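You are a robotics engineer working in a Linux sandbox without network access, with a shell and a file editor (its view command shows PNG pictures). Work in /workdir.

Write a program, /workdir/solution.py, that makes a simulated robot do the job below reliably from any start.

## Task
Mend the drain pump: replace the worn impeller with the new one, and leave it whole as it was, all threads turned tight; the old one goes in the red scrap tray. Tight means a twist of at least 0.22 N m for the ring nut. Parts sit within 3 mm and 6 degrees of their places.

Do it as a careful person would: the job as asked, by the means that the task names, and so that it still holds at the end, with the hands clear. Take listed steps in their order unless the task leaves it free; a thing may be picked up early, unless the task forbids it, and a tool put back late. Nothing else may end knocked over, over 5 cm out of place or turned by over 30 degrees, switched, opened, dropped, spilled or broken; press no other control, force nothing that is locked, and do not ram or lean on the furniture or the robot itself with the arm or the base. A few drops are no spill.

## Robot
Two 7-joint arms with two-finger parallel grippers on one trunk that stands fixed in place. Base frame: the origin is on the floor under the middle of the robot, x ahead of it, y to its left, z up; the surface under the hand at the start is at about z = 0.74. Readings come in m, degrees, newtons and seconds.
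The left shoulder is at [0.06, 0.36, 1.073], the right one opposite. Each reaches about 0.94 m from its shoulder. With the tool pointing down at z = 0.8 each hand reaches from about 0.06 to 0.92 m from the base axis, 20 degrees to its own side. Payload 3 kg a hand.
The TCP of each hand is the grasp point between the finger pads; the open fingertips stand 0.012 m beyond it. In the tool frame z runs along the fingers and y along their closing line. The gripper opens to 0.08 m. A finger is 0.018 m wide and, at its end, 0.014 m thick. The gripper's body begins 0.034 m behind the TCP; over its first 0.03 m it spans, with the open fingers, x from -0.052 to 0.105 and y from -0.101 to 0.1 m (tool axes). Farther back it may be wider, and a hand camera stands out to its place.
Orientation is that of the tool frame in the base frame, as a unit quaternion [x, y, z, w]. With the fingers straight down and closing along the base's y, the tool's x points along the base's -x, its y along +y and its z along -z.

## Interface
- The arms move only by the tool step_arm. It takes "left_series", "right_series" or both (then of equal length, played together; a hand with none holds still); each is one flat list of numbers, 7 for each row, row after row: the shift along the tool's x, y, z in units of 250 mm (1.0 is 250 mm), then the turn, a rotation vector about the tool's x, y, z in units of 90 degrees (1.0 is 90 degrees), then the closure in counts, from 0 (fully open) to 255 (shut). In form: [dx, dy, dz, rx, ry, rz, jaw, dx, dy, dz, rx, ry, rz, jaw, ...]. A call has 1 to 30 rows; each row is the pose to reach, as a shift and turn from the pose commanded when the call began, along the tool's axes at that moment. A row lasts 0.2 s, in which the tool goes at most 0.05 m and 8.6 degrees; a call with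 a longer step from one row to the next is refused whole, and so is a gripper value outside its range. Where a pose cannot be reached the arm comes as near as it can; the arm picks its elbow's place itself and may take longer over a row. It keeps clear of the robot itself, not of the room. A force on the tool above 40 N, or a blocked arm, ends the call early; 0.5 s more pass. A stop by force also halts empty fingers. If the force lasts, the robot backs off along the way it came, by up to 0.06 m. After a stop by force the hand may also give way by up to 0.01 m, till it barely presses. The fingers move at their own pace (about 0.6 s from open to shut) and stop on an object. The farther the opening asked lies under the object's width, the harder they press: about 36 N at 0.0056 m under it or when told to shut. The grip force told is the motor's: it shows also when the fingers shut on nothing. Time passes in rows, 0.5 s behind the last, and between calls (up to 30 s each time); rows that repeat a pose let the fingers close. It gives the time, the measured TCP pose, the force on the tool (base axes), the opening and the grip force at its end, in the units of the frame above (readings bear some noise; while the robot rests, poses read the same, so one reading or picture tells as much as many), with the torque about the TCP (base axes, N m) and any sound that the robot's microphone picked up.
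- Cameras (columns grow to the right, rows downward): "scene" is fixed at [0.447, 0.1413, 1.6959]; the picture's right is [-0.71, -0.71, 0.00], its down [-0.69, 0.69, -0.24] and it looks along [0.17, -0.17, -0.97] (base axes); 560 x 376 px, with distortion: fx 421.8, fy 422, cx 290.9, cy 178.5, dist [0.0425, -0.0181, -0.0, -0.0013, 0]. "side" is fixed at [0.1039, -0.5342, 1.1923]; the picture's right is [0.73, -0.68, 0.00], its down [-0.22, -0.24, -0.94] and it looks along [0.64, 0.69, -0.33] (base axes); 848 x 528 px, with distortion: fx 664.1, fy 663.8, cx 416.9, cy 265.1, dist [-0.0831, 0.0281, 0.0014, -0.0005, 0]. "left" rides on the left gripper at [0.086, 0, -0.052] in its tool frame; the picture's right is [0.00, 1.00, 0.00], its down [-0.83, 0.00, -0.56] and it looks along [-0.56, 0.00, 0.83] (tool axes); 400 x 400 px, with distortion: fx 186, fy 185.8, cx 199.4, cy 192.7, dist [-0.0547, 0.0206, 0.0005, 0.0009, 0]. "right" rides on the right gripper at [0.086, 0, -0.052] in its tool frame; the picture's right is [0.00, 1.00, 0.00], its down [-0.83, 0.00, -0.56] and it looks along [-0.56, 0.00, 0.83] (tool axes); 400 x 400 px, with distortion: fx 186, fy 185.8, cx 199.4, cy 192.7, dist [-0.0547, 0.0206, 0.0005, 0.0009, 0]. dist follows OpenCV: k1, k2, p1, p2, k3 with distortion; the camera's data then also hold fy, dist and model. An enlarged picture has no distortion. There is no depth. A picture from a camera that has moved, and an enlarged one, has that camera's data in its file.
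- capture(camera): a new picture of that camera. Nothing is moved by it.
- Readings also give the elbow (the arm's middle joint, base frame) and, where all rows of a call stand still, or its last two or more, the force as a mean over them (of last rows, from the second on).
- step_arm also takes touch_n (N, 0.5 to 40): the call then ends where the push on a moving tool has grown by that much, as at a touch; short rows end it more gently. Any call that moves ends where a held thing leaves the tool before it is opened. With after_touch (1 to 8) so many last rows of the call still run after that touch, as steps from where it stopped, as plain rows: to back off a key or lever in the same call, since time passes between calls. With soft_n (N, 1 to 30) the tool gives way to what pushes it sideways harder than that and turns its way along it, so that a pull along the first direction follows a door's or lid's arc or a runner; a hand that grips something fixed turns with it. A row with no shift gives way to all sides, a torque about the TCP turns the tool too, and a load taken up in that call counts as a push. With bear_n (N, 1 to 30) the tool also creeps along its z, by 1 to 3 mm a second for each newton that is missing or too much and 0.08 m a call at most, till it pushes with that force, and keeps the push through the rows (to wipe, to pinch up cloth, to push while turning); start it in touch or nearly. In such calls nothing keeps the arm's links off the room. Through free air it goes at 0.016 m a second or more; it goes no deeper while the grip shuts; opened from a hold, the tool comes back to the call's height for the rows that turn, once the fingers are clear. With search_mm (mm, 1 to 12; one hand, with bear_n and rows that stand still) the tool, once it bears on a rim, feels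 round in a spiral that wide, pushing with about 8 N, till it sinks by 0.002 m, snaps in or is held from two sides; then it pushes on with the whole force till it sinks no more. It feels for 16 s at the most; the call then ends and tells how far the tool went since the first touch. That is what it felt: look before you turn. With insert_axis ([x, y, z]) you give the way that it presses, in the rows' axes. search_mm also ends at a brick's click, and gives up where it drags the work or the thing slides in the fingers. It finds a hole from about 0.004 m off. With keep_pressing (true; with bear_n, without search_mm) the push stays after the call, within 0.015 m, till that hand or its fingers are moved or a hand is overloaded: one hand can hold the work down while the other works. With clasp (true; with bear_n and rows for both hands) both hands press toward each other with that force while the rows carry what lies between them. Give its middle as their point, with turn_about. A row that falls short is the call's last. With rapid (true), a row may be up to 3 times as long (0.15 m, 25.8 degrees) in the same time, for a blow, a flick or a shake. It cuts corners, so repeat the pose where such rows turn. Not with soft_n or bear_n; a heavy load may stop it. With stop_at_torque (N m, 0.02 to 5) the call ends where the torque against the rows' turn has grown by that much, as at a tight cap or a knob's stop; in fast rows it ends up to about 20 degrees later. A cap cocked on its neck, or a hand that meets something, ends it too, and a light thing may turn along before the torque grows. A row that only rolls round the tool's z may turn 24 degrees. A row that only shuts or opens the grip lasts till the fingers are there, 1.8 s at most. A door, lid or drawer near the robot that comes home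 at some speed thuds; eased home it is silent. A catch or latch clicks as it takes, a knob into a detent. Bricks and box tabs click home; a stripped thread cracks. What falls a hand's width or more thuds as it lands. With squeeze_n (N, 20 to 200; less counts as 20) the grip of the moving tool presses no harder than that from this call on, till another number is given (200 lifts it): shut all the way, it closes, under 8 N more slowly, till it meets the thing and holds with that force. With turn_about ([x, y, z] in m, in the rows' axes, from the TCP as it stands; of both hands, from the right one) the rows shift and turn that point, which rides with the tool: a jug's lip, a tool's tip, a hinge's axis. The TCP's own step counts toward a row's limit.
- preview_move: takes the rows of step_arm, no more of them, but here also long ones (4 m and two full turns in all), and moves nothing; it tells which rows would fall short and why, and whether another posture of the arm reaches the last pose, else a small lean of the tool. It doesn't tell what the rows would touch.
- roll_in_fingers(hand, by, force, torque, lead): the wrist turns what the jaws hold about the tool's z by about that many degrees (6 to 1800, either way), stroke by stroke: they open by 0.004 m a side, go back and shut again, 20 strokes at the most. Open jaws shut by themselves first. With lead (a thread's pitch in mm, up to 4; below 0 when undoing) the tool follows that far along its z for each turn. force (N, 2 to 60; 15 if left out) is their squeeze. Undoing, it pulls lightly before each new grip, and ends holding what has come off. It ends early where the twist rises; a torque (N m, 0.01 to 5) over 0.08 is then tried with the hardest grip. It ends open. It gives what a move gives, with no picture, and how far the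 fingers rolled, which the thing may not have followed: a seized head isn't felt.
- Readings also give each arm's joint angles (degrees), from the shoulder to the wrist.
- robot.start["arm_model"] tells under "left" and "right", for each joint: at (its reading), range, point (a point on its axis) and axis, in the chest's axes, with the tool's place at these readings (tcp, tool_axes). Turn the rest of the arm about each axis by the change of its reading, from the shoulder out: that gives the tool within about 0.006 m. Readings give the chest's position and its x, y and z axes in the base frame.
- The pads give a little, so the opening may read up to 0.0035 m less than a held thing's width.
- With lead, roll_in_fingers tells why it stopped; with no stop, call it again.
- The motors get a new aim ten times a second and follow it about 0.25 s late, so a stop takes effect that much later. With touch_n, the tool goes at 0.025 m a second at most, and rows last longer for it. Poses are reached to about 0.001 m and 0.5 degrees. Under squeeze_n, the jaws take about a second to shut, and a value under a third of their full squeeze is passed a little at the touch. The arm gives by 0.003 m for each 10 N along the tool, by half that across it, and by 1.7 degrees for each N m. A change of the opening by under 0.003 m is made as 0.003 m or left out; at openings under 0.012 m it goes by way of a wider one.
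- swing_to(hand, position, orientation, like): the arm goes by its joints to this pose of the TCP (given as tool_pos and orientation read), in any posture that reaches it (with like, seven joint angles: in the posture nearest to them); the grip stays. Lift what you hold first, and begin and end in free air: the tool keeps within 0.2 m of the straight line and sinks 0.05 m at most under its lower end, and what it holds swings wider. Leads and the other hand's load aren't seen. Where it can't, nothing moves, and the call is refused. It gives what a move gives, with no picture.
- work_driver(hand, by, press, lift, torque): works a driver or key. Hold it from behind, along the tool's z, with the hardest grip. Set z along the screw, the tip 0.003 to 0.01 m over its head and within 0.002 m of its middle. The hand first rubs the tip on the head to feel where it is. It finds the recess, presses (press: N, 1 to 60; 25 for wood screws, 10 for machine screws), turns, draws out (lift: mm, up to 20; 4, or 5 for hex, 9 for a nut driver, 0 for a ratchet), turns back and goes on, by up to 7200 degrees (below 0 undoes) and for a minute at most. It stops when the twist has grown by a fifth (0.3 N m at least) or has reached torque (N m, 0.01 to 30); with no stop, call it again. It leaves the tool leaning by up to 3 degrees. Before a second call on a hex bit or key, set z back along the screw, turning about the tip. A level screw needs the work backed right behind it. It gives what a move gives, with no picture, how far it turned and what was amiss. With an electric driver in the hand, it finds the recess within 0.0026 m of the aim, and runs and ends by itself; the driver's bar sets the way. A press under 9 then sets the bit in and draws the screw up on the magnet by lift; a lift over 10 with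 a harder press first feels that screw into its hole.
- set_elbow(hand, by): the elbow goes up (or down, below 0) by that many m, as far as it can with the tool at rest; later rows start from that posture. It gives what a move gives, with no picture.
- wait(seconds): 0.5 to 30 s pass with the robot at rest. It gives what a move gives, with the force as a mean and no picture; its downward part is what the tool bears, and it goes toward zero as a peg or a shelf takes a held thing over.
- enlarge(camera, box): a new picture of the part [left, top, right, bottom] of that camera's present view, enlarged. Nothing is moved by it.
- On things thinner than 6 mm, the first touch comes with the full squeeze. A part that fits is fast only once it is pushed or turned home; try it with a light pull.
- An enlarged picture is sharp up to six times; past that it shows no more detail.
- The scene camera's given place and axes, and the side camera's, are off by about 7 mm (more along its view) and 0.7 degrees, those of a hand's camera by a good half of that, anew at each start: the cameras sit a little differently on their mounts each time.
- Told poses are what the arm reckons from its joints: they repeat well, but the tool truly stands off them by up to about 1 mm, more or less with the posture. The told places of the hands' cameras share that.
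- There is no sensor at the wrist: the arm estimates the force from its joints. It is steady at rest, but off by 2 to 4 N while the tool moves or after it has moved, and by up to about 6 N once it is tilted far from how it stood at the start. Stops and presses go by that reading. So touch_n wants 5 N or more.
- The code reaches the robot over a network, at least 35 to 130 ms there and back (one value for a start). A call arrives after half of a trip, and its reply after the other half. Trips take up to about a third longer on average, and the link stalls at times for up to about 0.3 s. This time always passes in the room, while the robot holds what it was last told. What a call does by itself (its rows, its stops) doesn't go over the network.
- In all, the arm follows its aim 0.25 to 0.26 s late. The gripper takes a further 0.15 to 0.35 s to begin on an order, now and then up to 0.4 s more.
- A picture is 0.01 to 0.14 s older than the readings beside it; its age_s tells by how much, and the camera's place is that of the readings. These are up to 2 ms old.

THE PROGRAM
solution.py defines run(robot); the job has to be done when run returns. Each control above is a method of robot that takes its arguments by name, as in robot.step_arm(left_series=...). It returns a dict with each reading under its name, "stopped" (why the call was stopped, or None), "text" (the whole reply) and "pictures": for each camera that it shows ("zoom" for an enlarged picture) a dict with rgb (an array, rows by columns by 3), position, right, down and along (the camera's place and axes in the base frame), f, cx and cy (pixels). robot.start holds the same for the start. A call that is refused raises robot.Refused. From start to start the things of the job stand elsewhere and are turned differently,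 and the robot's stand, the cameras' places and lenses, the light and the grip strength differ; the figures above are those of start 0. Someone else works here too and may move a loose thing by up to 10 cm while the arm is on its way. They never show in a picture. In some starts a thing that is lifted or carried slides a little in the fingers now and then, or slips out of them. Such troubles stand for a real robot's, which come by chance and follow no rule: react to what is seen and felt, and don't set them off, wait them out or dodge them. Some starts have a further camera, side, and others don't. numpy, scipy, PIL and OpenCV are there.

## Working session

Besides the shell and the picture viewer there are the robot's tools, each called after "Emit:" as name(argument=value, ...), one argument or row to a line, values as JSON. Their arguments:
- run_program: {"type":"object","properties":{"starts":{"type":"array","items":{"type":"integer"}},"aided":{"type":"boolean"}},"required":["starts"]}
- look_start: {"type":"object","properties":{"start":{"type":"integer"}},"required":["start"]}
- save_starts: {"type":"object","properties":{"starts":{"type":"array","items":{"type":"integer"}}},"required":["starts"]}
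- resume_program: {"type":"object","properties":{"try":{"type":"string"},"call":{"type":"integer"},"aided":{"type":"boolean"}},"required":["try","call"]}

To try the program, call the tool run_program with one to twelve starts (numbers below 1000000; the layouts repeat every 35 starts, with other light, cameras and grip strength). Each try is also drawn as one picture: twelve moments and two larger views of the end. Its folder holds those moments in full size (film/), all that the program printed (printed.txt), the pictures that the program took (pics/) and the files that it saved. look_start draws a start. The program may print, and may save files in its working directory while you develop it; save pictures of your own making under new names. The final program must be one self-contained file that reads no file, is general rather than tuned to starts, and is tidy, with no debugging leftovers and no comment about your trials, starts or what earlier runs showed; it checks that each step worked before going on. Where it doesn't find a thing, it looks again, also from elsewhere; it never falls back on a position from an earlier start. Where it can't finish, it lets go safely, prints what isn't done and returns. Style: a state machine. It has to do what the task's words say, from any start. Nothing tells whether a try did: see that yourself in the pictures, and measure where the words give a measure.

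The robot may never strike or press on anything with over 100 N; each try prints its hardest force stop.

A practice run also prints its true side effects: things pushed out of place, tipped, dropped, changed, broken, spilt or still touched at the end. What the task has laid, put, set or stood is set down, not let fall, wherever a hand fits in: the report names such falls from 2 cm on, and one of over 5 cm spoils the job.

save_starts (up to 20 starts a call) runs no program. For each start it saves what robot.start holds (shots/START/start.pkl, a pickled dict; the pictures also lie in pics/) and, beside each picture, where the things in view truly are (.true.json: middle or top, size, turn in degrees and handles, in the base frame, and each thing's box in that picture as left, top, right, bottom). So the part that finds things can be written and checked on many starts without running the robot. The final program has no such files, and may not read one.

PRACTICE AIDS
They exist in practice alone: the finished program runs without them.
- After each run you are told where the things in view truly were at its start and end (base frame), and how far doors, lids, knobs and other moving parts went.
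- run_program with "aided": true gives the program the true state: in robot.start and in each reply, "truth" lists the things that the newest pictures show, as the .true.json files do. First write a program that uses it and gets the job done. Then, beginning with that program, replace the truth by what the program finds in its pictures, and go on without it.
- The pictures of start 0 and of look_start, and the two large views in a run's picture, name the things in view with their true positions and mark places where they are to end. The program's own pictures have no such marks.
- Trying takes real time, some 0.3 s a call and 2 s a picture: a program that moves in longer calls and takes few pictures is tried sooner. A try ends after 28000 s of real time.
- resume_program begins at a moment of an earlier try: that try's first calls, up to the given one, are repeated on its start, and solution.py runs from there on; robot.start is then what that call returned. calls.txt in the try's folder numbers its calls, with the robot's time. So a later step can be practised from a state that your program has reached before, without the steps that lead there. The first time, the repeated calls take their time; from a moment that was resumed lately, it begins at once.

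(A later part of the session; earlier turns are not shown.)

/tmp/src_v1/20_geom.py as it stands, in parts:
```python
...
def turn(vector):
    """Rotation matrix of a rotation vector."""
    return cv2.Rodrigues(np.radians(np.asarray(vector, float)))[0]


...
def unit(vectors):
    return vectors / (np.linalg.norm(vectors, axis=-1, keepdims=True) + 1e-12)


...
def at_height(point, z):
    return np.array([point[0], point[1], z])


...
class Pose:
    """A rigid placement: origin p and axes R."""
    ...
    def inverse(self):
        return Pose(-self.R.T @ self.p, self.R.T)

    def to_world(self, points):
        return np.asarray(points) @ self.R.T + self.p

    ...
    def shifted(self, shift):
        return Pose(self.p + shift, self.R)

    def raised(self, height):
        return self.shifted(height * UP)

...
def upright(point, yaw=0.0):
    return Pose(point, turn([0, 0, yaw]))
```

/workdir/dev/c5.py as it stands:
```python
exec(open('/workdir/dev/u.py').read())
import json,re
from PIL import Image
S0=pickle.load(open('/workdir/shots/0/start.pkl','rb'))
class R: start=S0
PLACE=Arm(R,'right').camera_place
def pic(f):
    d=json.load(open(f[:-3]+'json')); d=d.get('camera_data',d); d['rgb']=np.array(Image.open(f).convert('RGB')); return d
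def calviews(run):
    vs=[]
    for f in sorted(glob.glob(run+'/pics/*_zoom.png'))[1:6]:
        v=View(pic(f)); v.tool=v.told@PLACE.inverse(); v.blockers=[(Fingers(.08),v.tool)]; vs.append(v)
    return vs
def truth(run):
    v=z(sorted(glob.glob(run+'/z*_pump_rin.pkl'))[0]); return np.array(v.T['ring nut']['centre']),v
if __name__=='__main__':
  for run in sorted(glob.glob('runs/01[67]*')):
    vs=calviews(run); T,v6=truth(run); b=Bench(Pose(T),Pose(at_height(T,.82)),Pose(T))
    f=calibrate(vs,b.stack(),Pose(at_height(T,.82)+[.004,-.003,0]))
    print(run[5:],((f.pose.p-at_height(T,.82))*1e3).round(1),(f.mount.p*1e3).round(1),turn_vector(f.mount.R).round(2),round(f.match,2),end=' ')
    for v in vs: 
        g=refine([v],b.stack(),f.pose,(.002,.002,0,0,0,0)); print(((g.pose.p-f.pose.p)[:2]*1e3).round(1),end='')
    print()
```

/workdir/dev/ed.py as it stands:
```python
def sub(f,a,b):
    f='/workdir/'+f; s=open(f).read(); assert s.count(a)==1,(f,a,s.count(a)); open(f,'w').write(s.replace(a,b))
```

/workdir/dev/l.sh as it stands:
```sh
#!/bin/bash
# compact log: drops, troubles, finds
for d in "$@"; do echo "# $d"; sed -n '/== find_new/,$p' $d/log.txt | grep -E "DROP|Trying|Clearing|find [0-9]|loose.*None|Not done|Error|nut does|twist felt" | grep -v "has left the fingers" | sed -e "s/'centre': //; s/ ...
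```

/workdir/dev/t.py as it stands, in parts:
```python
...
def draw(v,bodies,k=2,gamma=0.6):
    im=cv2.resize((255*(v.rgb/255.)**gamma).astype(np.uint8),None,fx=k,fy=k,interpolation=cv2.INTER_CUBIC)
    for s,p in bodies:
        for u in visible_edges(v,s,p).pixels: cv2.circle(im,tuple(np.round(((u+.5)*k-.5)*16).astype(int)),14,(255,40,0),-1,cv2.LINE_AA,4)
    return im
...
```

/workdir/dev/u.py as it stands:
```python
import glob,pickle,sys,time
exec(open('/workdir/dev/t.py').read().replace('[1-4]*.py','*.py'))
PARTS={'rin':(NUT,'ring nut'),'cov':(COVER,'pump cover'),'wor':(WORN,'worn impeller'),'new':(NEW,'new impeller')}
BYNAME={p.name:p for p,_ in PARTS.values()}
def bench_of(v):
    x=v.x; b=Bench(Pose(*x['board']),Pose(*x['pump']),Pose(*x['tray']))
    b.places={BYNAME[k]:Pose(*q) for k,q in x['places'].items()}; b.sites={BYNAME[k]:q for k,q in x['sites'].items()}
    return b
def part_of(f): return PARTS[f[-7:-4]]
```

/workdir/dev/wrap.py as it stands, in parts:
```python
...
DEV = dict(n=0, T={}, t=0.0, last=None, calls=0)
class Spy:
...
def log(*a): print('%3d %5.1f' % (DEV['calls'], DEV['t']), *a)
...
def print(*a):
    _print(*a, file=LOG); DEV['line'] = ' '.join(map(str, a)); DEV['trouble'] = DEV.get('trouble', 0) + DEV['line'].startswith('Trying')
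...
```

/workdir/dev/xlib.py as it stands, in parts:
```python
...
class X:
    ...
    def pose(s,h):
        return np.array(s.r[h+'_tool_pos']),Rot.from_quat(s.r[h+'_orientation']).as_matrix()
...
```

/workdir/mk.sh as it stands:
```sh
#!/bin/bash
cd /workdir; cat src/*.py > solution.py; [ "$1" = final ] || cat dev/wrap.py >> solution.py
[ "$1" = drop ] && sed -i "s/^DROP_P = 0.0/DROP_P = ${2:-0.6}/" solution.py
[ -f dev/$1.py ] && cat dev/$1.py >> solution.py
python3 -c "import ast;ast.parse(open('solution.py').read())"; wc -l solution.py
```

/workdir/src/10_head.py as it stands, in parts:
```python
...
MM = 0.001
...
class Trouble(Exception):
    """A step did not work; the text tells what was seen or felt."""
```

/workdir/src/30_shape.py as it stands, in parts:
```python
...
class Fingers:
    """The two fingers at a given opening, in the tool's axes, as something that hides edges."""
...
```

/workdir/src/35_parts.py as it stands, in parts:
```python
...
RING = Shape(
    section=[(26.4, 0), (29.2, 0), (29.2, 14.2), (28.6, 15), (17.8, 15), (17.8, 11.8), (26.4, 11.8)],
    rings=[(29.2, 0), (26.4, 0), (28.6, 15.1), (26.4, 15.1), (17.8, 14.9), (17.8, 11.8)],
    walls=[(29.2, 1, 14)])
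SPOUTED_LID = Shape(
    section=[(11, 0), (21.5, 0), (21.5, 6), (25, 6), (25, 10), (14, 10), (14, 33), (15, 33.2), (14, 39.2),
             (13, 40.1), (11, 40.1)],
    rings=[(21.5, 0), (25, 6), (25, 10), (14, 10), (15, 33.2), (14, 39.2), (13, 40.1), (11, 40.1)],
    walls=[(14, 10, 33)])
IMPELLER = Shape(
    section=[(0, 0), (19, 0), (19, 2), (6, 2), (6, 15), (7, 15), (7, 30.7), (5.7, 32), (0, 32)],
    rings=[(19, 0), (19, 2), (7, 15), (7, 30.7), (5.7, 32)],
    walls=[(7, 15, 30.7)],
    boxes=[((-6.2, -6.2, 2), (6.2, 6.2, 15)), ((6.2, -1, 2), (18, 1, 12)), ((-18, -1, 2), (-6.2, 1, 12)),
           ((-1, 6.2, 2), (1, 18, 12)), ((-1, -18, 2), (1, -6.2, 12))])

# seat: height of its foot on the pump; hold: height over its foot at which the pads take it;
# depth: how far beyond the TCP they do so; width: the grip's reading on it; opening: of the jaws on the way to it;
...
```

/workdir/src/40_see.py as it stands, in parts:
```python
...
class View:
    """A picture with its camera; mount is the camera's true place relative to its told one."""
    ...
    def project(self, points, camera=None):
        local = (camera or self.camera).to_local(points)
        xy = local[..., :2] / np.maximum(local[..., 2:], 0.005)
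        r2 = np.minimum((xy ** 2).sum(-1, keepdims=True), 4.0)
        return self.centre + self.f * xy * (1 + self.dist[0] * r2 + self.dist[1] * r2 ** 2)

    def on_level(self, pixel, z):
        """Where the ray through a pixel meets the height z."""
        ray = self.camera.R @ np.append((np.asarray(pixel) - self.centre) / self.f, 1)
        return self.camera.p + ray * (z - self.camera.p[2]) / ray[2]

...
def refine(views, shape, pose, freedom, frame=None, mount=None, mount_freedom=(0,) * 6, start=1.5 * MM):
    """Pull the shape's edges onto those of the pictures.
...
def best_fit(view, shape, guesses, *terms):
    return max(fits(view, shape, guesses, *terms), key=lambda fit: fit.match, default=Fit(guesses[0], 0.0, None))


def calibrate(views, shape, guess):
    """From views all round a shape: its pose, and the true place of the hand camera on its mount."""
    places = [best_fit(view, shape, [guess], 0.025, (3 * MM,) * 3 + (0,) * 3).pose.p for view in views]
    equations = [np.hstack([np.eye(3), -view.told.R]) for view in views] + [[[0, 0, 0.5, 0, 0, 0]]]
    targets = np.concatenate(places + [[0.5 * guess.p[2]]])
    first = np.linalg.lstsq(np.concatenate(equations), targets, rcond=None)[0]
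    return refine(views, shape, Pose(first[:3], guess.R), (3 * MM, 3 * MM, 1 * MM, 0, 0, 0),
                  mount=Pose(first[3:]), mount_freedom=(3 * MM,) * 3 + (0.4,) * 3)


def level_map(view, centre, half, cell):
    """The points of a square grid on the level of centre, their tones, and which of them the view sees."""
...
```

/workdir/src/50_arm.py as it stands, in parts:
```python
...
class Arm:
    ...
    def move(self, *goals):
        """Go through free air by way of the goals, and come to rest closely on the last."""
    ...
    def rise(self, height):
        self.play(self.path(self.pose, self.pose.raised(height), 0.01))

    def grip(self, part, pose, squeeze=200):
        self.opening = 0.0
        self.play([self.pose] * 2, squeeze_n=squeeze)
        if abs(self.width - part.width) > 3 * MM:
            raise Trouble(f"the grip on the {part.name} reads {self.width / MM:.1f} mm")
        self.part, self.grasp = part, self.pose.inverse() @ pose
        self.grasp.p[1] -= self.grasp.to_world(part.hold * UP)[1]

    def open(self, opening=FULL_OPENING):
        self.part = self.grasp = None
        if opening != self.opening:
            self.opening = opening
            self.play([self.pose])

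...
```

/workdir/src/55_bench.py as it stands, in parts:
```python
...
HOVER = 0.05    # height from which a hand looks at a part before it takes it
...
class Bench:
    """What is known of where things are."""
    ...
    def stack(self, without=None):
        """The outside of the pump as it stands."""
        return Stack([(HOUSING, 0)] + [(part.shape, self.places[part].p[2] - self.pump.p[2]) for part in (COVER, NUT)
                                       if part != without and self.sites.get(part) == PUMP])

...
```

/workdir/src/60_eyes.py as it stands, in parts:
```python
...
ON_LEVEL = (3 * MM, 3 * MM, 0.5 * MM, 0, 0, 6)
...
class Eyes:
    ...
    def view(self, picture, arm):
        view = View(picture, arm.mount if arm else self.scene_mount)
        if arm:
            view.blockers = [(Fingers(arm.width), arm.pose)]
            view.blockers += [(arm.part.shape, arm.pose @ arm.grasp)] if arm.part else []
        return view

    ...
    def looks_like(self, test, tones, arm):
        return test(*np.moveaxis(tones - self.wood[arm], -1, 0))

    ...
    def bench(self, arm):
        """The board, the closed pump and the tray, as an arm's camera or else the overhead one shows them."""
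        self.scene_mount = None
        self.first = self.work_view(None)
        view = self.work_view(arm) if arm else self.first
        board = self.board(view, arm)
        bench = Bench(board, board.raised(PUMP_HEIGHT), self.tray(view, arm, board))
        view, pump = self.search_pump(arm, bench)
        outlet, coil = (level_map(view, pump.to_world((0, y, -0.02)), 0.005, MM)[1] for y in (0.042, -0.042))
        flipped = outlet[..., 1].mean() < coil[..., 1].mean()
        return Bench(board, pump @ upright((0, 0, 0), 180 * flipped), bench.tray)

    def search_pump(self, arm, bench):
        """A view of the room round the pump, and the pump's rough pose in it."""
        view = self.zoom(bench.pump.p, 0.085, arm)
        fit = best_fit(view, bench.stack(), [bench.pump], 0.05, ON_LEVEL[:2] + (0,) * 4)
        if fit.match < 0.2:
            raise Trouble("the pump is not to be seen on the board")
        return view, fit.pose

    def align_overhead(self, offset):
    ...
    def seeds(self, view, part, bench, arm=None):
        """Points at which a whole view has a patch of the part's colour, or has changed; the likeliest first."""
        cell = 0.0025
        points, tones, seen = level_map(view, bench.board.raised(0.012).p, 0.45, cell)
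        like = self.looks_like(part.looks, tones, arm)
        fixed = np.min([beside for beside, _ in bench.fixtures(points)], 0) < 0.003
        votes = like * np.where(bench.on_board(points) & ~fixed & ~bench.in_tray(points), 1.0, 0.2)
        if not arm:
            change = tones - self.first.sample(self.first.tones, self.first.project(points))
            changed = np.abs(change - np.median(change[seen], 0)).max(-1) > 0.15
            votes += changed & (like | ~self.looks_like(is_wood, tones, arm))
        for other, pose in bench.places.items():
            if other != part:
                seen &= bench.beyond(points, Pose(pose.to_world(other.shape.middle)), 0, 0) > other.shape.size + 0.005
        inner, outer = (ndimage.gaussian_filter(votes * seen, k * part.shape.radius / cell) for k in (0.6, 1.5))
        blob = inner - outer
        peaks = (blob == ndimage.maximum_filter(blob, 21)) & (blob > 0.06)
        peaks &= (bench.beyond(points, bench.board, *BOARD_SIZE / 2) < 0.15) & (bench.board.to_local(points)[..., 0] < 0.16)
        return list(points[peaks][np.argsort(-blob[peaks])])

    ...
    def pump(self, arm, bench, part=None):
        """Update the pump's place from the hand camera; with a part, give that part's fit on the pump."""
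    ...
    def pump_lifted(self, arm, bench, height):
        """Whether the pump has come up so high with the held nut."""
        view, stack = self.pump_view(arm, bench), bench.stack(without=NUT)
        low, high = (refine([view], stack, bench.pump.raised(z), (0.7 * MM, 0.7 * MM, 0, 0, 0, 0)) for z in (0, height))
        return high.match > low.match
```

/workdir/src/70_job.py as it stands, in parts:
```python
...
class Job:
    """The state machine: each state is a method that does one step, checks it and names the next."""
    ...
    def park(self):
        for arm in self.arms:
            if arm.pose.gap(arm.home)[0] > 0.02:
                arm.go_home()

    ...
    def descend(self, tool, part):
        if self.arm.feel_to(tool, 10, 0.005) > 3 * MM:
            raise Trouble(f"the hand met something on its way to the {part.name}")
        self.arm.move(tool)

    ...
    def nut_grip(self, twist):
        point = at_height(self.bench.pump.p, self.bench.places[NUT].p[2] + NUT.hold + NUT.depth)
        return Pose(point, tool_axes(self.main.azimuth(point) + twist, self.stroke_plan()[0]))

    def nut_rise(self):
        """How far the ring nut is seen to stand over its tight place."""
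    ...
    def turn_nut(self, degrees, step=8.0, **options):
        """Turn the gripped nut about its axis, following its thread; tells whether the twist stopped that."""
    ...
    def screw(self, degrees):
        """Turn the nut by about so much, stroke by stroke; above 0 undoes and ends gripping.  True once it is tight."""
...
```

View /workdir/v/a.png

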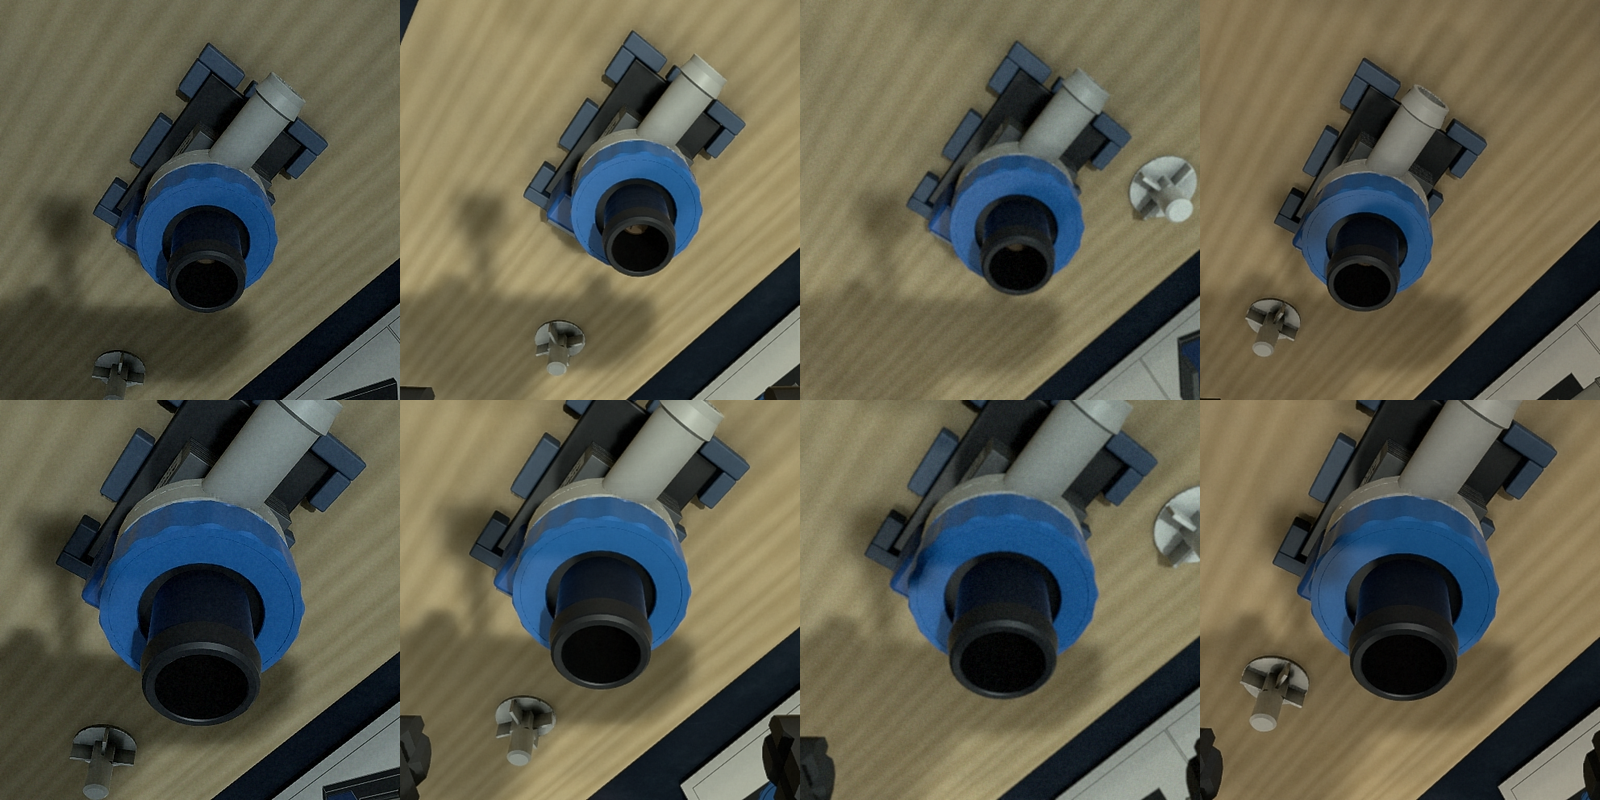

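```bash
cd /workdir && grep -h " calib " runs/02*/log.txt runs/018*/log.txt runs/01[5-7]*/log.txt | sed 's/.*\] \(\[.*\] \[.*\] .*\)/\1/' | awk 'NR%2==0' | tr '\n' ';'; cat > /tmp/e.py <<'EOF'
exec(open('/workdir/dev/ed.py').read())
E='src/60_eyes.py'; J='src/70_job.py'; S='src/40_see.py'
sub(S,'''def calibrate(views, shape, guess):
    """From views all round a shape: its pose, and the true place of the hand camera on its mount."""
    places = [best_fit(view, shape, [guess], 0.025, (3 * MM,) * 3 + (0,) * 3).pose.p for view in views]
''','''def rough_fit(view, shape, guess, reach):
    """A shape's place in the view of a camera that may sit nearer or farther than it is told to."""
    ray = unit(guess.p - view.camera.p)
    guesses = [guess.shifted(farther * ray) for farther in np.linspace(-0.02, 0.02, 9)]
    return best_fit(view, shape, guesses, reach, (3 * MM,) * 3 + (0,) * 3)


def calibrate(views, shape, guess):
    """From views all round a shape: its pose, and the true place of the hand camera on its mount."""
    places = [rough_fit(view, shape, guess, 0.025).pose.p for view in views]
''')
sub(E,'''        fit = best_fit(view, bench.stack(), [bench.pump], 0.05, ON_LEVEL[:2] + (0,) * 4)
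        if fit.match < 0.2:
            raise Trouble("the pump is not to be seen on the board")
        return view, fit.pose
''','''        fit = rough_fit(view, bench.stack(), bench.pump, 0.05)
        if fit.match < 0.25:
            raise Trouble("the pump is not to be seen on the board")
        return view, Pose(view.on_level(view.project(fit.pose.p), bench.pump.p[2]), bench.pump.R)
''')
sub(E,'''        outlet, coil = (level_map(view, pump.to_world((0, y, -0.02)), 0.005, MM)[1] for y in (0.042, -0.042))
        flipped = outlet[..., 1].mean() < coil[..., 1].mean()
        return Bench(board, pump @ upright((0, 0, 0), 180 * flipped), bench.tray)
''','''        view.blockers.append((bench.stack(), pump))
        sides = [level_map(view, pump.to_world((0, y, -0.02)), 0.005, MM)[1:] for y in (0.042, -0.042)]
        outlet, coil = (np.where(self.looks_like(is_blue, tones, arm), 1, -1)[seen].sum() for tones, seen in sides)
        return Bench(board, pump @ upright((0, 0, 0), 180 * (outlet > coil)), bench.tray)
''')
P='src/35_parts.py'
s=open('/workdir/'+P).read()
a=s.index('# seat: height')
s=s[:a]+'''
# Colours, as tests of the shade, warmth and redness relative to the board's wood.

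def is_wood(shade, warmth, redness):
    return (warmth > -0.2) & (redness < 0.17)


def is_red(shade, warmth, redness):
    return redness > 0.2


def is_blue(shade, warmth, redness):
    return warmth < -0.75


def is_black(shade, warmth, redness):
    return (shade < -0.65) & (-0.75 < warmth) & (warmth < -0.12)


def is_brown(shade, warmth, redness):
    return (shade < -0.2) & (redness > 0.1)


def is_white(shade, warmth, redness):
    return (shade > -0.9) & (-0.6 < warmth) & (warmth < -0.12)


# seat: height of its foot on the pump; hold: height over its foot at which the pads take it;
# depth: how far beyond the TCP they do so; width: the grip's reading on it;
# opening: of the jaws on the way to it; lying: its tilts at rest other than upright.
Part = namedtuple("Part", "name shape seat hold depth width opening lying colour")
NUT = Part("ring nut", RING, -0.0078, 0.008, 0.008, 0.058, 0.08, (90, 180), is_blue)
COVER = Part("cover", SPOUTED_LID, -0.006, 0.028, 0.0, 0.0273, 0.055, (111,), is_black)
WORN = Part("worn impeller", IMPELLER, -0.02, 0.027, 0.007, 0.013, 0.036, (113,), is_brown)
NEW = WORN._replace(name="new impeller", colour=is_white)

'''
open('/workdir/'+P,'w').write(s)
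s=open('/workdir/'+E).read().replace('part.looks','part.colour'); open('/workdir/'+E,'w').write(s)
EOF
python3 /tmp/e.py; cat > dev/c6.py <<'EOF'
exec(open('/workdir/dev/c5.py').read().split('def calviews')[0])
rnd=np.random.RandomState(1)
for run in sorted(glob.glob('runs/023*')):
    fs=sorted(glob.glob(run+'/pics/*_zoom.png')); T=np.array(z(sorted(glob.glob(run+'/z*seeds*'))[0]).T['ring nut']['centre']); P=at_height(T,.82)
    b=Bench(Pose(T),Pose(P),Pose(T)); print(run[5:],end=' ')
    v=View(pic(fs[0])); f=rough_fit(v,b.stack(),Pose(P),.05); print('scene %.2f'%f.match,((v.on_level(v.project(f.pose.p),.82)-P)[:2]*1e3).round(1),end=' ')
    for k in range(4):
        extra=Pose(rnd.randn(3)*[.003,.003,.007]*(k>0),turn(rnd.randn(3)*.4*(k>0))); vs=[]
        for f in fs[1:7]:
            v=View(pic(f)); v.tool=v.told@PLACE.inverse(); v.blockers=[(Fingers(.08),v.tool)]; v.told=v.camera=v.told@extra; vs.append(v)
        t=time.time(); v=vs[0]; r=rough_fit(v,b.stack(),Pose(P+[.02,-.02,0]),.05); g=Pose(v.on_level(v.project(r.pose.p),.82))
        f=calibrate(vs[1:],b.stack(),g)
        print('| %.2f %.2f'%(r.match,f.match),((f.pose.p-P)*1e3).round(1),'mz %.0f'%(f.mount.p[2]*1e3),end=' ')
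    print('%.1fs'%(time.time()-t))
EOF
echo; python3 dev/c6.py
```

```text
[ 2.2 -6.5 10.6] [-0.1 -0.1  0.2] 0.66;[-2.1 -2.4 -1.2] [0.2 0.  0. ] 0.56;[-2.4 -3.  -1.2] [-0.1  0.2 -0.1] 0.58;[ 3.5 -3.8  0.1] [-0.2  0.  -0.3] 0.65;[ 2.  -5.   0.1] [ 0.1 -0.1  0.4] 0.66;[-1.1 -0.2  3.3] [-0.3  0.1 -0.5] 0.66;[-1.1 -0.6  3.5] [-0.4  0.1 -0.3] 0.66;[ 1.  -0.2 -6.1] [-0.3 -0.1 -0.2] 0.63;[1.4 0.5 2.5] [-0.6  0.2 -0.4] 0.62;[ 1.2 -2.4 -9.6] [-0.1  0.3  0.2] 0.60;[ 1.8 -4.7 -5.4] [-0.6 -0.6  0.2] 0.57;[-1.1 -0.4 -2.6] [ 0.5  0.2 -0.4] 0.56;[-5.2  1.8  3. ] [-0.2 -0.2  0.3] 0.64;[-4.8 -0.2  0.7] [-0.1  0.   0.4] 0.63;[ 3.5 -3.6 -6.9] [-0.5 -0.4  0.3] 0.49;[ 2.  -0.6  1.4] [-0.1  0.  -0.3] 0.58;[-1.  -1.7 -6.6] [-0.5 -0.5  0.7] 0.58;[-0.3  3.  -0.5] [-0.4 -0.5  0.5] 0.60;
023_start1008 scene 0.58 [-8.9  4.3] | 0.64 0.68 [ 0.5 -0.1  0.1] mz 11 | 0.64 0.67 [ 0.5 -0.2  0.1] mz 9 | 0.63 0.68 [ 0.5 -0.1  0. ] mz 3 | 0.62 0.68 [ 0.5 -0.1  0.2] mz 19 4.2s
023_start1030 scene 0.65 [-6.7  3. ] | 0.55 0.56 [ 0.2 -0.5  0.2] mz -1 | 0.54 0.56 [ 0.2 -0.5  0.2] mz 4 | 0.55 0.56 [ 0.2 -0.5  0.3] mz -13 | 0.54 0.55 [ 0.2 -0.4  0.2] mz -2 4.1s
023_start1060 scene 0.60 [9.6 8. ] | 0.61 0.66 [0.5 1.1 0.1] mz 0 | 0.59 0.66 [0.5 1.1 0.2] mz -5 | 0.61 0.66 [0.5 1.1 0. ] mz -3 | 0.60 0.66 [ 0.5  1.1 -0. ] mz -15 4.2s
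023_start13 scene 0.65 [-5.5  4.6] | 0.65 0.66 [-0.5 -0.6 -0.3] mz -0 | 0.66 0.66 [-0.5 -0.6 -0.3] mz 1 | 0.66 0.67 [-0.5 -0.6 -0.3] mz 4 | 0.66 0.66 [-0.5 -0.6 -0.4] mz 2 4.1s
023_start18 scene 0.60 [ 2.5 24.8] | 0.61 0.66 [-0.5 -0.9 -0.3] mz 3 | 0.60 0.66 [-0.5 -1.  -0.3] mz 11 | 0.60 0.66 [-0.5 -1.  -0.3] mz 13 | 0.59 0.66 [-0.5 -0.9 -0.4] mz 4 4.7s
023_start40 scene 0.60 [-13.6  -7. ] | 0.61 0.64 [ 0.4  0.6 -0.5] mz -6 | 0.60 0.64 [ 0.4  0.5 -0.4] mz 2 | 0.61 0.64 [ 0.5  0.5 -0.6] mz -12 | 0.61 0.64 [ 0.4  0.6 -0.5] mz -5 4.6s
```

```bash
cd /workdir && cat > dev/check.py <<'EOF'
def breakaway(job):
    job.nut_rise(); arm = job.arm; arm.open(); tool = job.nut_grip(-40); arm.move(tool.raised(HOVER)); job.descend(tool, NUT)
    t0 = arm.torque[2]; arm.grip(NUT, job.bench.places[NUT], 200); T = [arm.torque[2] - t0]
    for k in range(14):
        job.turn_nut(1.0 if k < 8 else 4, step=0.5 if k < 8 else 1.5); T.append(arm.torque[2] - t0)
    arm.open(); log('BREAKAWAY', ' '.join('%.2f' % t for t in T), '| open %.2f' % (arm.torque[2] - t0), DEV['T']['ring nut']['yaw'])
_undo = Job.undo_nut
def undo_(self):
    if not DEV.get('tested'):
        DEV['tested'] = 1
        breakaway(self); self.screw(170)
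        self.arm.rise(6 * MM); log('LIFTED?', self.eyes.pump_lifted(self.arm, self.bench, 6 * MM), DEV['T']['ring nut']['centre']); self.arm.rise(-6 * MM)
    return _undo(self)
Job.undo_nut = undo_
def run(robot):
    job = Job(Spy(robot)); job.run(); breakaway(job); job.park()
EOF
./mk.sh check
```

```text
1628 solution.py
```

Emit:
run_program(
  starts=[40,1060,1008],
  aided=true,
)

```text
start 40: the program ran to its end; ended at 552 s after 340 calls; force stops 0; side effects: none; picture: runs/024_start40/film.png
truly, at the start (base frame, m): new impeller middle [0.75, -0.195, 0.77], turned -125.0 degrees; pump cover middle [0.705, -0.05, 0.834], turned -90.0 degrees; ring nut middle [0.705, -0.05, 0.819], turned -90.0 degrees; worn impeller middle [0.705, -0.05, 0.816], turned -90.0 degrees; pump scrap top [0.725, 0.165, 0.758], turned -90.0 degrees; red scrap tray middle [0.725, 0.165, 0.769], turned -90.0 degrees; drain pump body middle [0.705, -0.043, 0.787], turned -90.0 degrees; drain pump board middle [0.705, -0.05, 0.751], turned -90.0 degrees
truly, at the end (base frame, m): new impeller middle [0.705, -0.05, 0.816], turned -89.0 degrees; pump cover middle [0.705, -0.05, 0.834], turned -123.0 degrees; ring nut middle [0.705, -0.05, 0.82], turned -117.0 degrees; worn impeller middle [0.712, 0.168, 0.774], turned -134.0 degrees; pump scrap top [0.725, 0.165, 0.758], turned -90.0 degrees
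truly, parts that move: orange gun tape guide turns from 0 (shut) to 38 (open) degrees: -0.2 at the start, -0.2 to -0.2 on the way, -0.2 at the end; orange gun roller turns from 0 (shut) to 360 (open) degrees: -0 at the start, -0 to -0 on the way, -0 at the end; first clear tape length turns from 0 (shut) to 140 (open) degrees: -0 at the start, -0 to -0 on the way, -0 at the end; second clear tape length turns from 0 (shut) to 140 (open) degrees: 0 at the start, 0 to 0 on the way, 0 at the end; third clear tape length turns from 0 (shut) to 140 (open) degrees: 0 at the start, 0 to 0 on the way, 0 at the end

start 1060: the program ran to its end; ended at 562 s after 330 calls; force stops 0; side effects: none; picture: runs/024_start1060/film.png
truly, at the start (base frame, m): new impeller middle [0.753, -0.289, 0.77], turned -17.0 degrees; pump cover middle [0.755, -0.15, 0.834], turned -90.0 degrees; ring nut middle [0.755, -0.15, 0.819], turned -90.0 degrees; worn impeller middle [0.755, -0.15, 0.816], turned -90.0 degrees; pump scrap top [0.775, 0.065, 0.758], turned -90.0 degrees; red scrap tray middle [0.775, 0.065, 0.769], turned -90.0 degrees; drain pump body middle [0.755, -0.143, 0.787], turned -90.0 degrees; drain pump board middle [0.755, -0.15, 0.751], turned -90.0 degrees
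truly, at the end (base frame, m): new impeller middle [0.755, -0.15, 0.816], turned 1.0 degrees; pump cover middle [0.755, -0.15, 0.834], turned -100.0 degrees; ring nut middle [0.755, -0.15, 0.819], turned -123.0 degrees; worn impeller middle [0.776, 0.067, 0.774], turned -150.0 degrees; pump scrap top [0.775, 0.065, 0.758], turned -90.0 degrees
truly, parts that move: orange gun tape guide turns from 0 (shut) to 38 (open) degrees: -0.2 at the start, -0.2 to -0.2 on the way, -0.2 at the end; first clear tape length turns from 0 (shut) to 140 (open) degrees: -0 at the start, -0 to -0 on the way, -0 at the end

start 1008: the program ran to its end; ended at 544 s after 331 calls; force stops 0; side effects: none; picture: runs/024_start1008/film.png
truly, at the start (base frame, m): new impeller middle [0.747, -0.21, 0.77], turned -156.0 degrees; pump cover middle [0.705, -0.05, 0.834], turned -90.0 degrees; ring nut middle [0.705, -0.05, 0.819], turned -90.0 degrees; worn impeller middle [0.705, -0.05, 0.816], turned -90.0 degrees; pump scrap top [0.725, 0.165, 0.758], turned -90.0 degrees; red scrap tray middle [0.725, 0.165, 0.769], turned -90.0 degrees; drain pump body middle [0.705, -0.043, 0.787], turned -90.0 degrees; drain pump board middle [0.705, -0.05, 0.751], turned -90.0 degrees
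truly, at the end (base frame, m): new impeller middle [0.705, -0.05, 0.816], turned -179.0 degrees; pump cover middle [0.706, -0.05, 0.834], turned -98.0 degrees; ring nut middle [0.705, -0.05, 0.819], turned -135.0 degrees; worn impeller middle [0.724, 0.166, 0.774], turned -130.0 degrees; pump scrap top [0.725, 0.165, 0.758], turned -90.0 degrees
truly, parts that move: orange gun tape guide turns from 0 (shut) to 38 (open) degrees: -0.2 at the start, -0.2 to -0.2 on the way, -0.2 at the end; orange gun brake knob turns from 0 (shut) to 180 (open) degrees: 0 at the start, 0 to 0 on the way, 0 at the end; orange gun hub turns from 0 (shut) to 360 (open) degrees: -0 at the start, -0 to -0 on the way, -0 at the end; orange gun roller turns from 0 (shut) to 360 (open) degrees: -0 at the start, -0 to -0 on the way, -0 at the end; first clear tape length turns from 0 (shut) to 140 (open) degrees: -0 at the start, -0 to -0 on the way, -0 at the end
```

```bash
cd /workdir && for d in runs/024*; do dev/l.sh $d; grep -E "BREAK|LIFTED|lifted" $d/log.txt; done
```

```text
# runs/024_start1008
291 484.2 twist felt 0.71 at twist 5 -166.0
300 498.0 twist felt 0.51 at twist 69 -167.0
 57  77.0 BREAKAWAY 0.04 -0.20 -0.19 -0.17 -0.12 -0.03 -0.06 0.03 0.03 -0.05 -0.09 -0.04 -0.13 0.02 0.03 | open 0.05 -58.0
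 63  88.0 lifted True m 0.33 0.42
 63  88.0 LIFTED? True [0.705, -0.05, 0.825]
113 199.2 lifted False m 0.58 0.28
329 538.7 BREAKAWAY -0.03 -0.19 -0.68 -0.88 -0.77 -0.60 -0.57 -0.48 -0.51 -0.08 -0.01 0.07 -0.10 -0.02 -0.09 | open -0.10 -135.0
# runs/024_start1060
289 502.1 twist felt 0.74 at twist 2 -151.0
298 514.5 twist felt 0.64 at twist 68 -152.0
 56  80.8 BREAKAWAY -0.09 -0.09 -0.19 -0.31 -0.32 -0.23 -0.29 -0.29 -0.24 -0.02 -0.23 0.03 -0.09 -0.03 0.12 | open 0.13 -58.0
 62  92.2 lifted False m 0.36 0.26
 62  92.2 LIFTED? False [0.756, -0.152, 0.824]
112 210.6 lifted False m 0.63 0.23
328 556.9 BREAKAWAY 0.10 -0.13 -0.33 -0.66 -0.82 -0.78 -0.72 -0.59 -0.70 -0.33 -0.29 -0.19 -0.15 -0.21 -0.24 | open -0.21 -123.0
# runs/024_start40
Trying to take off the ring nut: the right arm stopped in row 1 (right hand): the held thing left the tool; the commanded pose is now the measured one
130 223.1 find 10 ring nut at [ 656.3 -174.9 765.9] err [ 1. 0.6 -0.1] tilt 0.0/0 0.59 0.67 
291 477.6 twist felt -0.01 at twist -31 -25.0
299 492.9 twist felt 0.48 at twist -46 -149.0
308 506.4 twist felt 0.49 at twist 68 -148.0
 56  75.5 BREAKAWAY -0.01 -0.13 -0.21 -0.25 -0.04 -0.16 -0.02 -0.04 0.03 0.05 0.10 0.27 0.15 0.12 -0.01 | open 0.18 -58.0
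 62  86.3 lifted True m 0.32 0.39
 62  86.3 LIFTED? True [0.705, -0.05, 0.825]
111 197.2 lifted False m 0.60 0.27
338 546.9 BREAKAWAY 0.08 0.09 -0.37 -0.32 -0.33 -0.37 -0.21 -0.46 -0.19 -0.18 -0.12 -0.05 -0.01 -0.04 -0.08 | open -0.07 -117.0
```

```bash
cd /workdir && grep -h " lifted False" runs/01[0-9]*/log.txt runs/02*/log.txt 2>/dev/null | awk '{printf "%s/%s ", $(NF-1), $NF}'; echo; sed -n '/== find_new/,/== undo_nut/p' runs/024_start40/log.txt | cut -c1-170 | tail -22; tail -3 runs/024_start1060/calls.txt | cut -c1-200; grep -n "capture\|enlarge" runs/024_start1060/calls.txt | tail -5 | cut -c1-100
```

```text
0.57/0.26 0.53/0.22 0.41/0.23 0.64/0.25 0.61/0.28 0.55/0.27 0.42/0.24 0.56/0.24 0.59/0.28 0.62/0.27 0.43/0.30 0.56/0.26 0.54/0.22 0.61/0.27 0.66/0.28 0.58/0.28 0.36/0.26 0.63/0.23 0.60/0.27 
 32  44.7 == find_new -> undo_nut
 35  49.1 pump 4 [705.3 -49.4 819.9] ring nut rise -0.3 err [0.4 0.6 0.2] yaw -0/-90 tilt 0.3/0 m 0.67 0.64 0.64 0.64
 38  54.6 feel left 1.0 F [0.2, -1.3, 1.0]
 41  58.1 grip right ring nut w 58.0 F 42 [704.6 -49.4 828. ] twist -40 tilt 0
 56  75.5 BREAKAWAY -0.01 -0.13 -0.21 -0.25 -0.04 -0.16 -0.02 -0.04 0.03 0.05 0.10 0.27 0.15 0.12 -0.01 | open 0.18 -58.0
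 62  86.3 lifted True m 0.32 0.39
 62  86.3 LIFTED? True [0.705, -0.05, 0.825]
 67  92.3 pump 5 [705.8 -49.2 819.9] ring nut rise 1.0 err [ 0.7  0.9 -0.5] yaw -0/113 tilt 0.3/0 m 0.63 0.65 0.65 0.65
 70  98.9 feel left 0.6 F [-0.8, -0.9, 1.7]
 93 154.6 pump 6 [706.4 -49.1 819.9] ring nut rise 5.6 err [1.3 0.9 0.2] yaw -0/74 tilt 0.0/0 m 0.61 0.62 0.62 0.62
 96 161.4 feel left 1.2 F [-0.4, -0.9, 0.5]
111 197.2 lifted False m 0.60 0.27
115 201.9 held 7 ring nut change [-0.6 -0.1  7.3] [ 0.4 -0.8  0.1] err [ 0.7  0.3 -0.4] yaw 165/-142 tilt 0.6/1 m 0.16 0.64 0.64 0.63
117 203.7    stop {} stopped in row 1 (right hand): the held thing left the tool; the commanded pose is now the measured one []
Trying to take off the ring nut: the right arm stopped in row 1 (right hand): the held thing left the tool; the commanded pose is now the measured one.
Clearing the hands: the ring nut has left the fingers.
123 212.4 tray [-0.2 -3.4] 0
123 212.4 seeds 8 [[656.0, -175.0], [729.0, -15.0], [726.0, -87.0], [851.0, -127.0], [861.0, -222.0]] true {'centre': [0.657, -0.178, 0.762], 'tilt': 0}
130 223.1 find 10 ring nut at [ 656.3 -174.9  765.9] err [ 1.   0.6 -0.1] yaw -0/-141 tilt 0.0/0 0.59 0.67 
130 223.1 == undo_nut -> lift_cover
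328 556.9 s step_arm
329 561.0 s step_arm
330 561.8 s step_arm
242:242 390.1 s enlarge
267:267 452.4 s enlarge
301:301 518.5 s enlarge
304:304 523.9 s capture
307:307 528.5 s enlarge
```

```bash
cd /workdir && cat > dev/p1.py <<'EOF'
exec(open('/workdir/dev/c5.py').read().split('def calviews')[0])
for run in sorted(glob.glob('runs/01[5-9]*')+glob.glob('runs/024*')):
    L=open(run+'/log.txt').read().split('\n'); n=None
    for l in L:
        w=l.split()
        if len(w)>3 and w[2]=='pump': n=int(w[3])
        if len(w)>3 and w[2]=='lifted':
            try: v0=z(glob.glob(run+'/z%03d_*'%n)[0])
            except IndexError: continue
            b=bench_of(v0); mount=v0.told.inverse()@v0.camera
            fs=sorted(glob.glob(run+'/pics/*_zoom.png')); cs=[c.split() for c in open(run+'/calls.txt')]
            k=sum(c[-1]=='enlarge' for c in cs if c[0].isdigit() and int(c[0])<=int(w[0]))
            v=View(pic(fs[k-1]),mount); tool=v.told@PLACE.inverse()
            v.blockers=[(Fingers(.058),tool),(RING,Pose(tool.p-[0,0,.016]))]; st=b.stack(without=NUT)
            low=refine([v],st,b.pump,(.7*MM,.7*MM,0,0,0,0)); 
            hs=[refine([v],st,b.pump.raised(.006),fr,start=s0) for fr,s0 in (((.7*MM,.7*MM,0,0,0,0),.0015),((1.5*MM,1.5*MM,.5*MM,2,2,0),.0015),((2*MM,2*MM,.5*MM,3,3,0),.003))]
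            print(run[5:],w[-2:],'%.2f'%low.match,['%.2f'%h.match for h in hs],((hs[2].pose.p-b.pump.p)*1e3).round(1),round(hs[2].pose.tilt))
EOF
python3 dev/p1.py
```

```text
015_start1 ['0.57', '0.26'] 0.59 ['0.26', '0.31', '0.23'] [0.2 0.2 5.2] 5
015_start27 ['0.53', '0.22'] 0.54 ['0.23', '0.29', '0.29'] [1.8 3.3 6.3] 2
016_start2 ['0.41', '0.23'] 0.44 ['0.24', '0.28', '0.25'] [-1.8 -2.1  5.3] 3
016_start4 ['0.64', '0.25'] 0.67 ['0.25', '0.30', '0.30'] [-1.2  6.9  5.1] 2
016_start5 ['0.61', '0.28'] 0.64 ['0.27', '0.28', '0.30'] [-2.   5.1  5.1] 3
016_start7 ['0.55', '0.27'] 0.56 ['0.26', '0.32', '0.31'] [-1.4  5.7  4.7] 3
017_start10 ['0.42', '0.24'] 0.43 ['0.24', '0.25', '0.22'] [-1.5 -1.1  5.6] 3
017_start11 ['0.56', '0.24'] 0.57 ['0.25', '0.34', '0.27'] [-1.6  4.5  5.9] 3
017_start12 ['0.59', '0.28'] 0.62 ['0.28', '0.35', '0.34'] [-1.2  5.   6.8] 7
017_start8 ['0.62', '0.27'] 0.62 ['0.27', '0.29', '0.30'] [-0.8  6.5  6.3] 4
018_start37 ['0.43', '0.30'] 0.43 ['0.30', '0.30', '0.32'] [-0.9 -0.3  3.8] 2
018_start39 ['0.56', '0.26'] 0.58 ['0.25', '0.30', '0.26'] [-2.9  4.4  5. ] 6
018_start42 ['0.54', '0.22'] 0.54 ['0.19', '0.26', '0.30'] [-1.1  5.4  7.1] 6
018_start48 ['0.61', '0.27'] 0.61 ['0.26', '0.31', '0.34'] [-1.8  6.   6.2] 6
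018_start49 ['0.66', '0.28'] 0.65 ['0.28', '0.28', '0.26'] [-2.8  3.7  5.5] 2
024_start1008 ['0.33', '0.42'] 0.33 ['0.43', '0.46', '0.59'] [-0.1  1.5  4.1] 3
024_start1008 ['0.58', '0.28'] 0.58 ['0.27', '0.30', '0.33'] [-1.5  6.6  5.1] 2
024_start1060 ['0.36', '0.26'] 0.35 ['0.26', '0.41', '0.69'] [ 0.7 -2.1  3.9] 2
024_start1060 ['0.63', '0.23'] 0.63 ['0.23', '0.28', '0.29'] [-0.4  5.   6. ] 4
024_start40 ['0.32', '0.39'] 0.32 ['0.38', '0.71', '0.71'] [ 0.9 -0.4  4.3] 0
024_start40 ['0.60', '0.27'] 0.61 ['0.27', '0.29', '0.25'] [-0.5 -0.7  5.5] 2
```

```bash
cd /workdir && python3 - <<'EOF'
s=open('dev/p1.py').read()
a=s.index("            low=refine")
s=s[:a]+"""            hs=[refine([v],st,b.pump.raised(h),(2*MM,2*MM,.2*MM,2,2,0),start=.003) for h in (0,.005)]
            print(run[5:],['%.2f'%h.match for h in hs],((hs[0].pose.p-b.pump.p)*1e3).round(1),end='; ')
"""
open('dev/p1.py','w').write(s)
EOF
python3 dev/p1.py
```

```text
015_start1 ['0.61', '0.36'] [0.3 0.2 0.1]; 015_start27 ['0.61', '0.24'] [-0.3 -0.8 -0.2]; 016_start2 ['0.57', '0.46'] [-1.4 -0.1  0.1]; 016_start4 ['0.69', '0.25'] [ 0.4  0.  -0. ]; 016_start5 ['0.66', '0.26'] [-0.1 -0.2  0.1]; 016_start7 ['0.64', '0.32'] [-0.2 -0.3  0.2]; 017_start10 ['0.46', '0.34'] [-1.4  1.7  0.3]; 017_start11 ['0.60', '0.36'] [-0.2  0.2  0.1]; 017_start12 ['0.64', '0.29'] [ 0.  -0.9  0.1]; 017_start8 ['0.62', '0.25'] [ 0.2 -0.1 -0.1]; 018_start37 ['0.47', '0.39'] [-1.8  2.6  0.2]; 018_start39 ['0.60', '0.26'] [ 0.2 -0.2  0.1]; 018_start42 ['0.65', '0.37'] [ 0.2 -0.2  0.1]; 018_start48 ['0.62', '0.29'] [ 0.1 -0.3  0.1]; 018_start49 ['0.67', '0.25'] [ 0.3 -0.8 -0. ]; 024_start1008 ['0.40', '0.57'] [-0.   2.8 -0.2]; 024_start1008 ['0.64', '0.28'] [0.6 0.2 0.1]; 024_start1060 ['0.40', '0.56'] [-0.3  2.2  0.2]; 024_start1060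 ['0.70', '0.43'] [ 0.  -0.2  0.2]; 024_start40 ['0.44', '0.64'] [-0.1  4.5  0.2]; 024_start40 ['0.65', '0.36'] [-0.  -0.2  0.1]; 
```

```bash
cd /workdir && cat > /tmp/e.py <<'EOF'
exec(open('/workdir/dev/ed.py').read())
sub('src/60_eyes.py','''        low, high = (refine([view], stack, bench.pump.raised(z), (0.7 * MM, 0.7 * MM, 0, 0, 0, 0)) for z in (0, height))
''','''        low, high = (refine([view], stack, bench.pump.raised(z), (2 * MM, 2 * MM, 0, 2, 2, 0), start=3 * MM)
                     for z in (0, height))
''')
sub('src/70_job.py','self.eyes.pump_lifted(self.arm, self.bench, 6 * MM)','self.eyes.pump_lifted(self.arm, self.bench, 5 * MM)')
s=open('dev/p1.py').read()
s=s.replace("for run in sorted(glob.glob('runs/01[5-9]*')+glob.glob('runs/024*')):","ims=[]\nfor run in ['runs/016_start2','runs/017_start10','runs/018_start37','runs/018_start49']:")
s+="            ims.append(draw(v,[(st,b.pump)],k=1))\nsheet(ims,4)\n"
open('dev/p2.py','w').write(s)
EOF
python3 /tmp/e.py; python3 dev/p2.py; echo; for r in 017_start10 018_start37; do sed -n '/== find_new/,/== lift_cover/p' runs/$r/log.txt | grep -E "pump|held|grip|lifted" | cut -c1-140 | head -8; done
```

```text
016_start2 ['0.57', '0.46'] [-1.4 -0.1  0.1]; 017_start10 ['0.46', '0.34'] [-1.4  1.7  0.3]; 018_start37 ['0.47', '0.39'] [-1.8  2.6  0.2]; 018_start49 ['0.67', '0.25'] [ 0.3 -0.8 -0. ]; 
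 32  45.9 pump 4 [ 756.2 -149.5  818.8] ring nut rise 0.3 err [ 0.9  0.5 -0.2] yaw -0/-90 tilt 0.8/0 m 0.39 0.47 0.47 0.47
 38  56.1 grip right ring nut w 57.8 F 44 [ 756.5 -149.5  827.3] twist -85 tilt 0
 58 110.3 pump 5 [ 755.5 -149.2  818.8] ring nut rise 5.3 err [ 0.3 -0.2 -0.2] yaw -0/-129 tilt 0.5/0 m 0.49 0.51 0.50 0.50
 81 166.9 lifted False m 0.42 0.24
 85 171.7 held 6 ring nut change [-0.3  0.8 -1.7] [ 0.3 -2.2  0.2] err [ 0.2 -1.5  0.6] yaw 165/-173 tilt 2.2/0 m 0.41 0.57 0.57 0.50
 97 185.3 pump 8 [ 756.6 -148.3  818.8] cover rise 0.9 err [ 0.7  0.1 -0.3] yaw -0/-90 tilt 2.0/0 m 0.47 0.59 0.59 0.58
103 194.6 grip right cover w 27.4 F 44 [ 755.3 -149.6  842.3] twist 19 tilt 0
 33  44.9 pump 4 [ 756.7 -100.6  819. ] ring nut rise 0.4  m 0.43 0.53 0.54 0.54
 39  54.8 grip right ring nut w 57.9 F 39 [ 755.9 -100.7  827.5] twist -85 tilt 0
 59 107.2 pump 5 [ 757.1 -100.7  819. ] ring nut rise 5.1  m 0.45 0.53 0.53 0.53
 83 165.1 lifted False m 0.43 0.30
 87 169.9 held 6 ring nut change [ 0.4 -0.4 -1.6] [ 0.3 -1.1  0.1]  m 0.50 0.63 0.62 0.52
 99 183.8 pump 8 [ 756.6 -100.3  819. ] cover rise 1.2  m 0.59 0.69 0.69 0.69
105 192.7 grip right cover w 27.5 F 39 [ 756.2 -101.   842.4] twist 24 tilt 0
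109 196.5 held 9 cover change [-0.4 -0.2 -0.1] [ 0.1 -0.   0.1]  m 0.47 0.47 0.44 0.42
```

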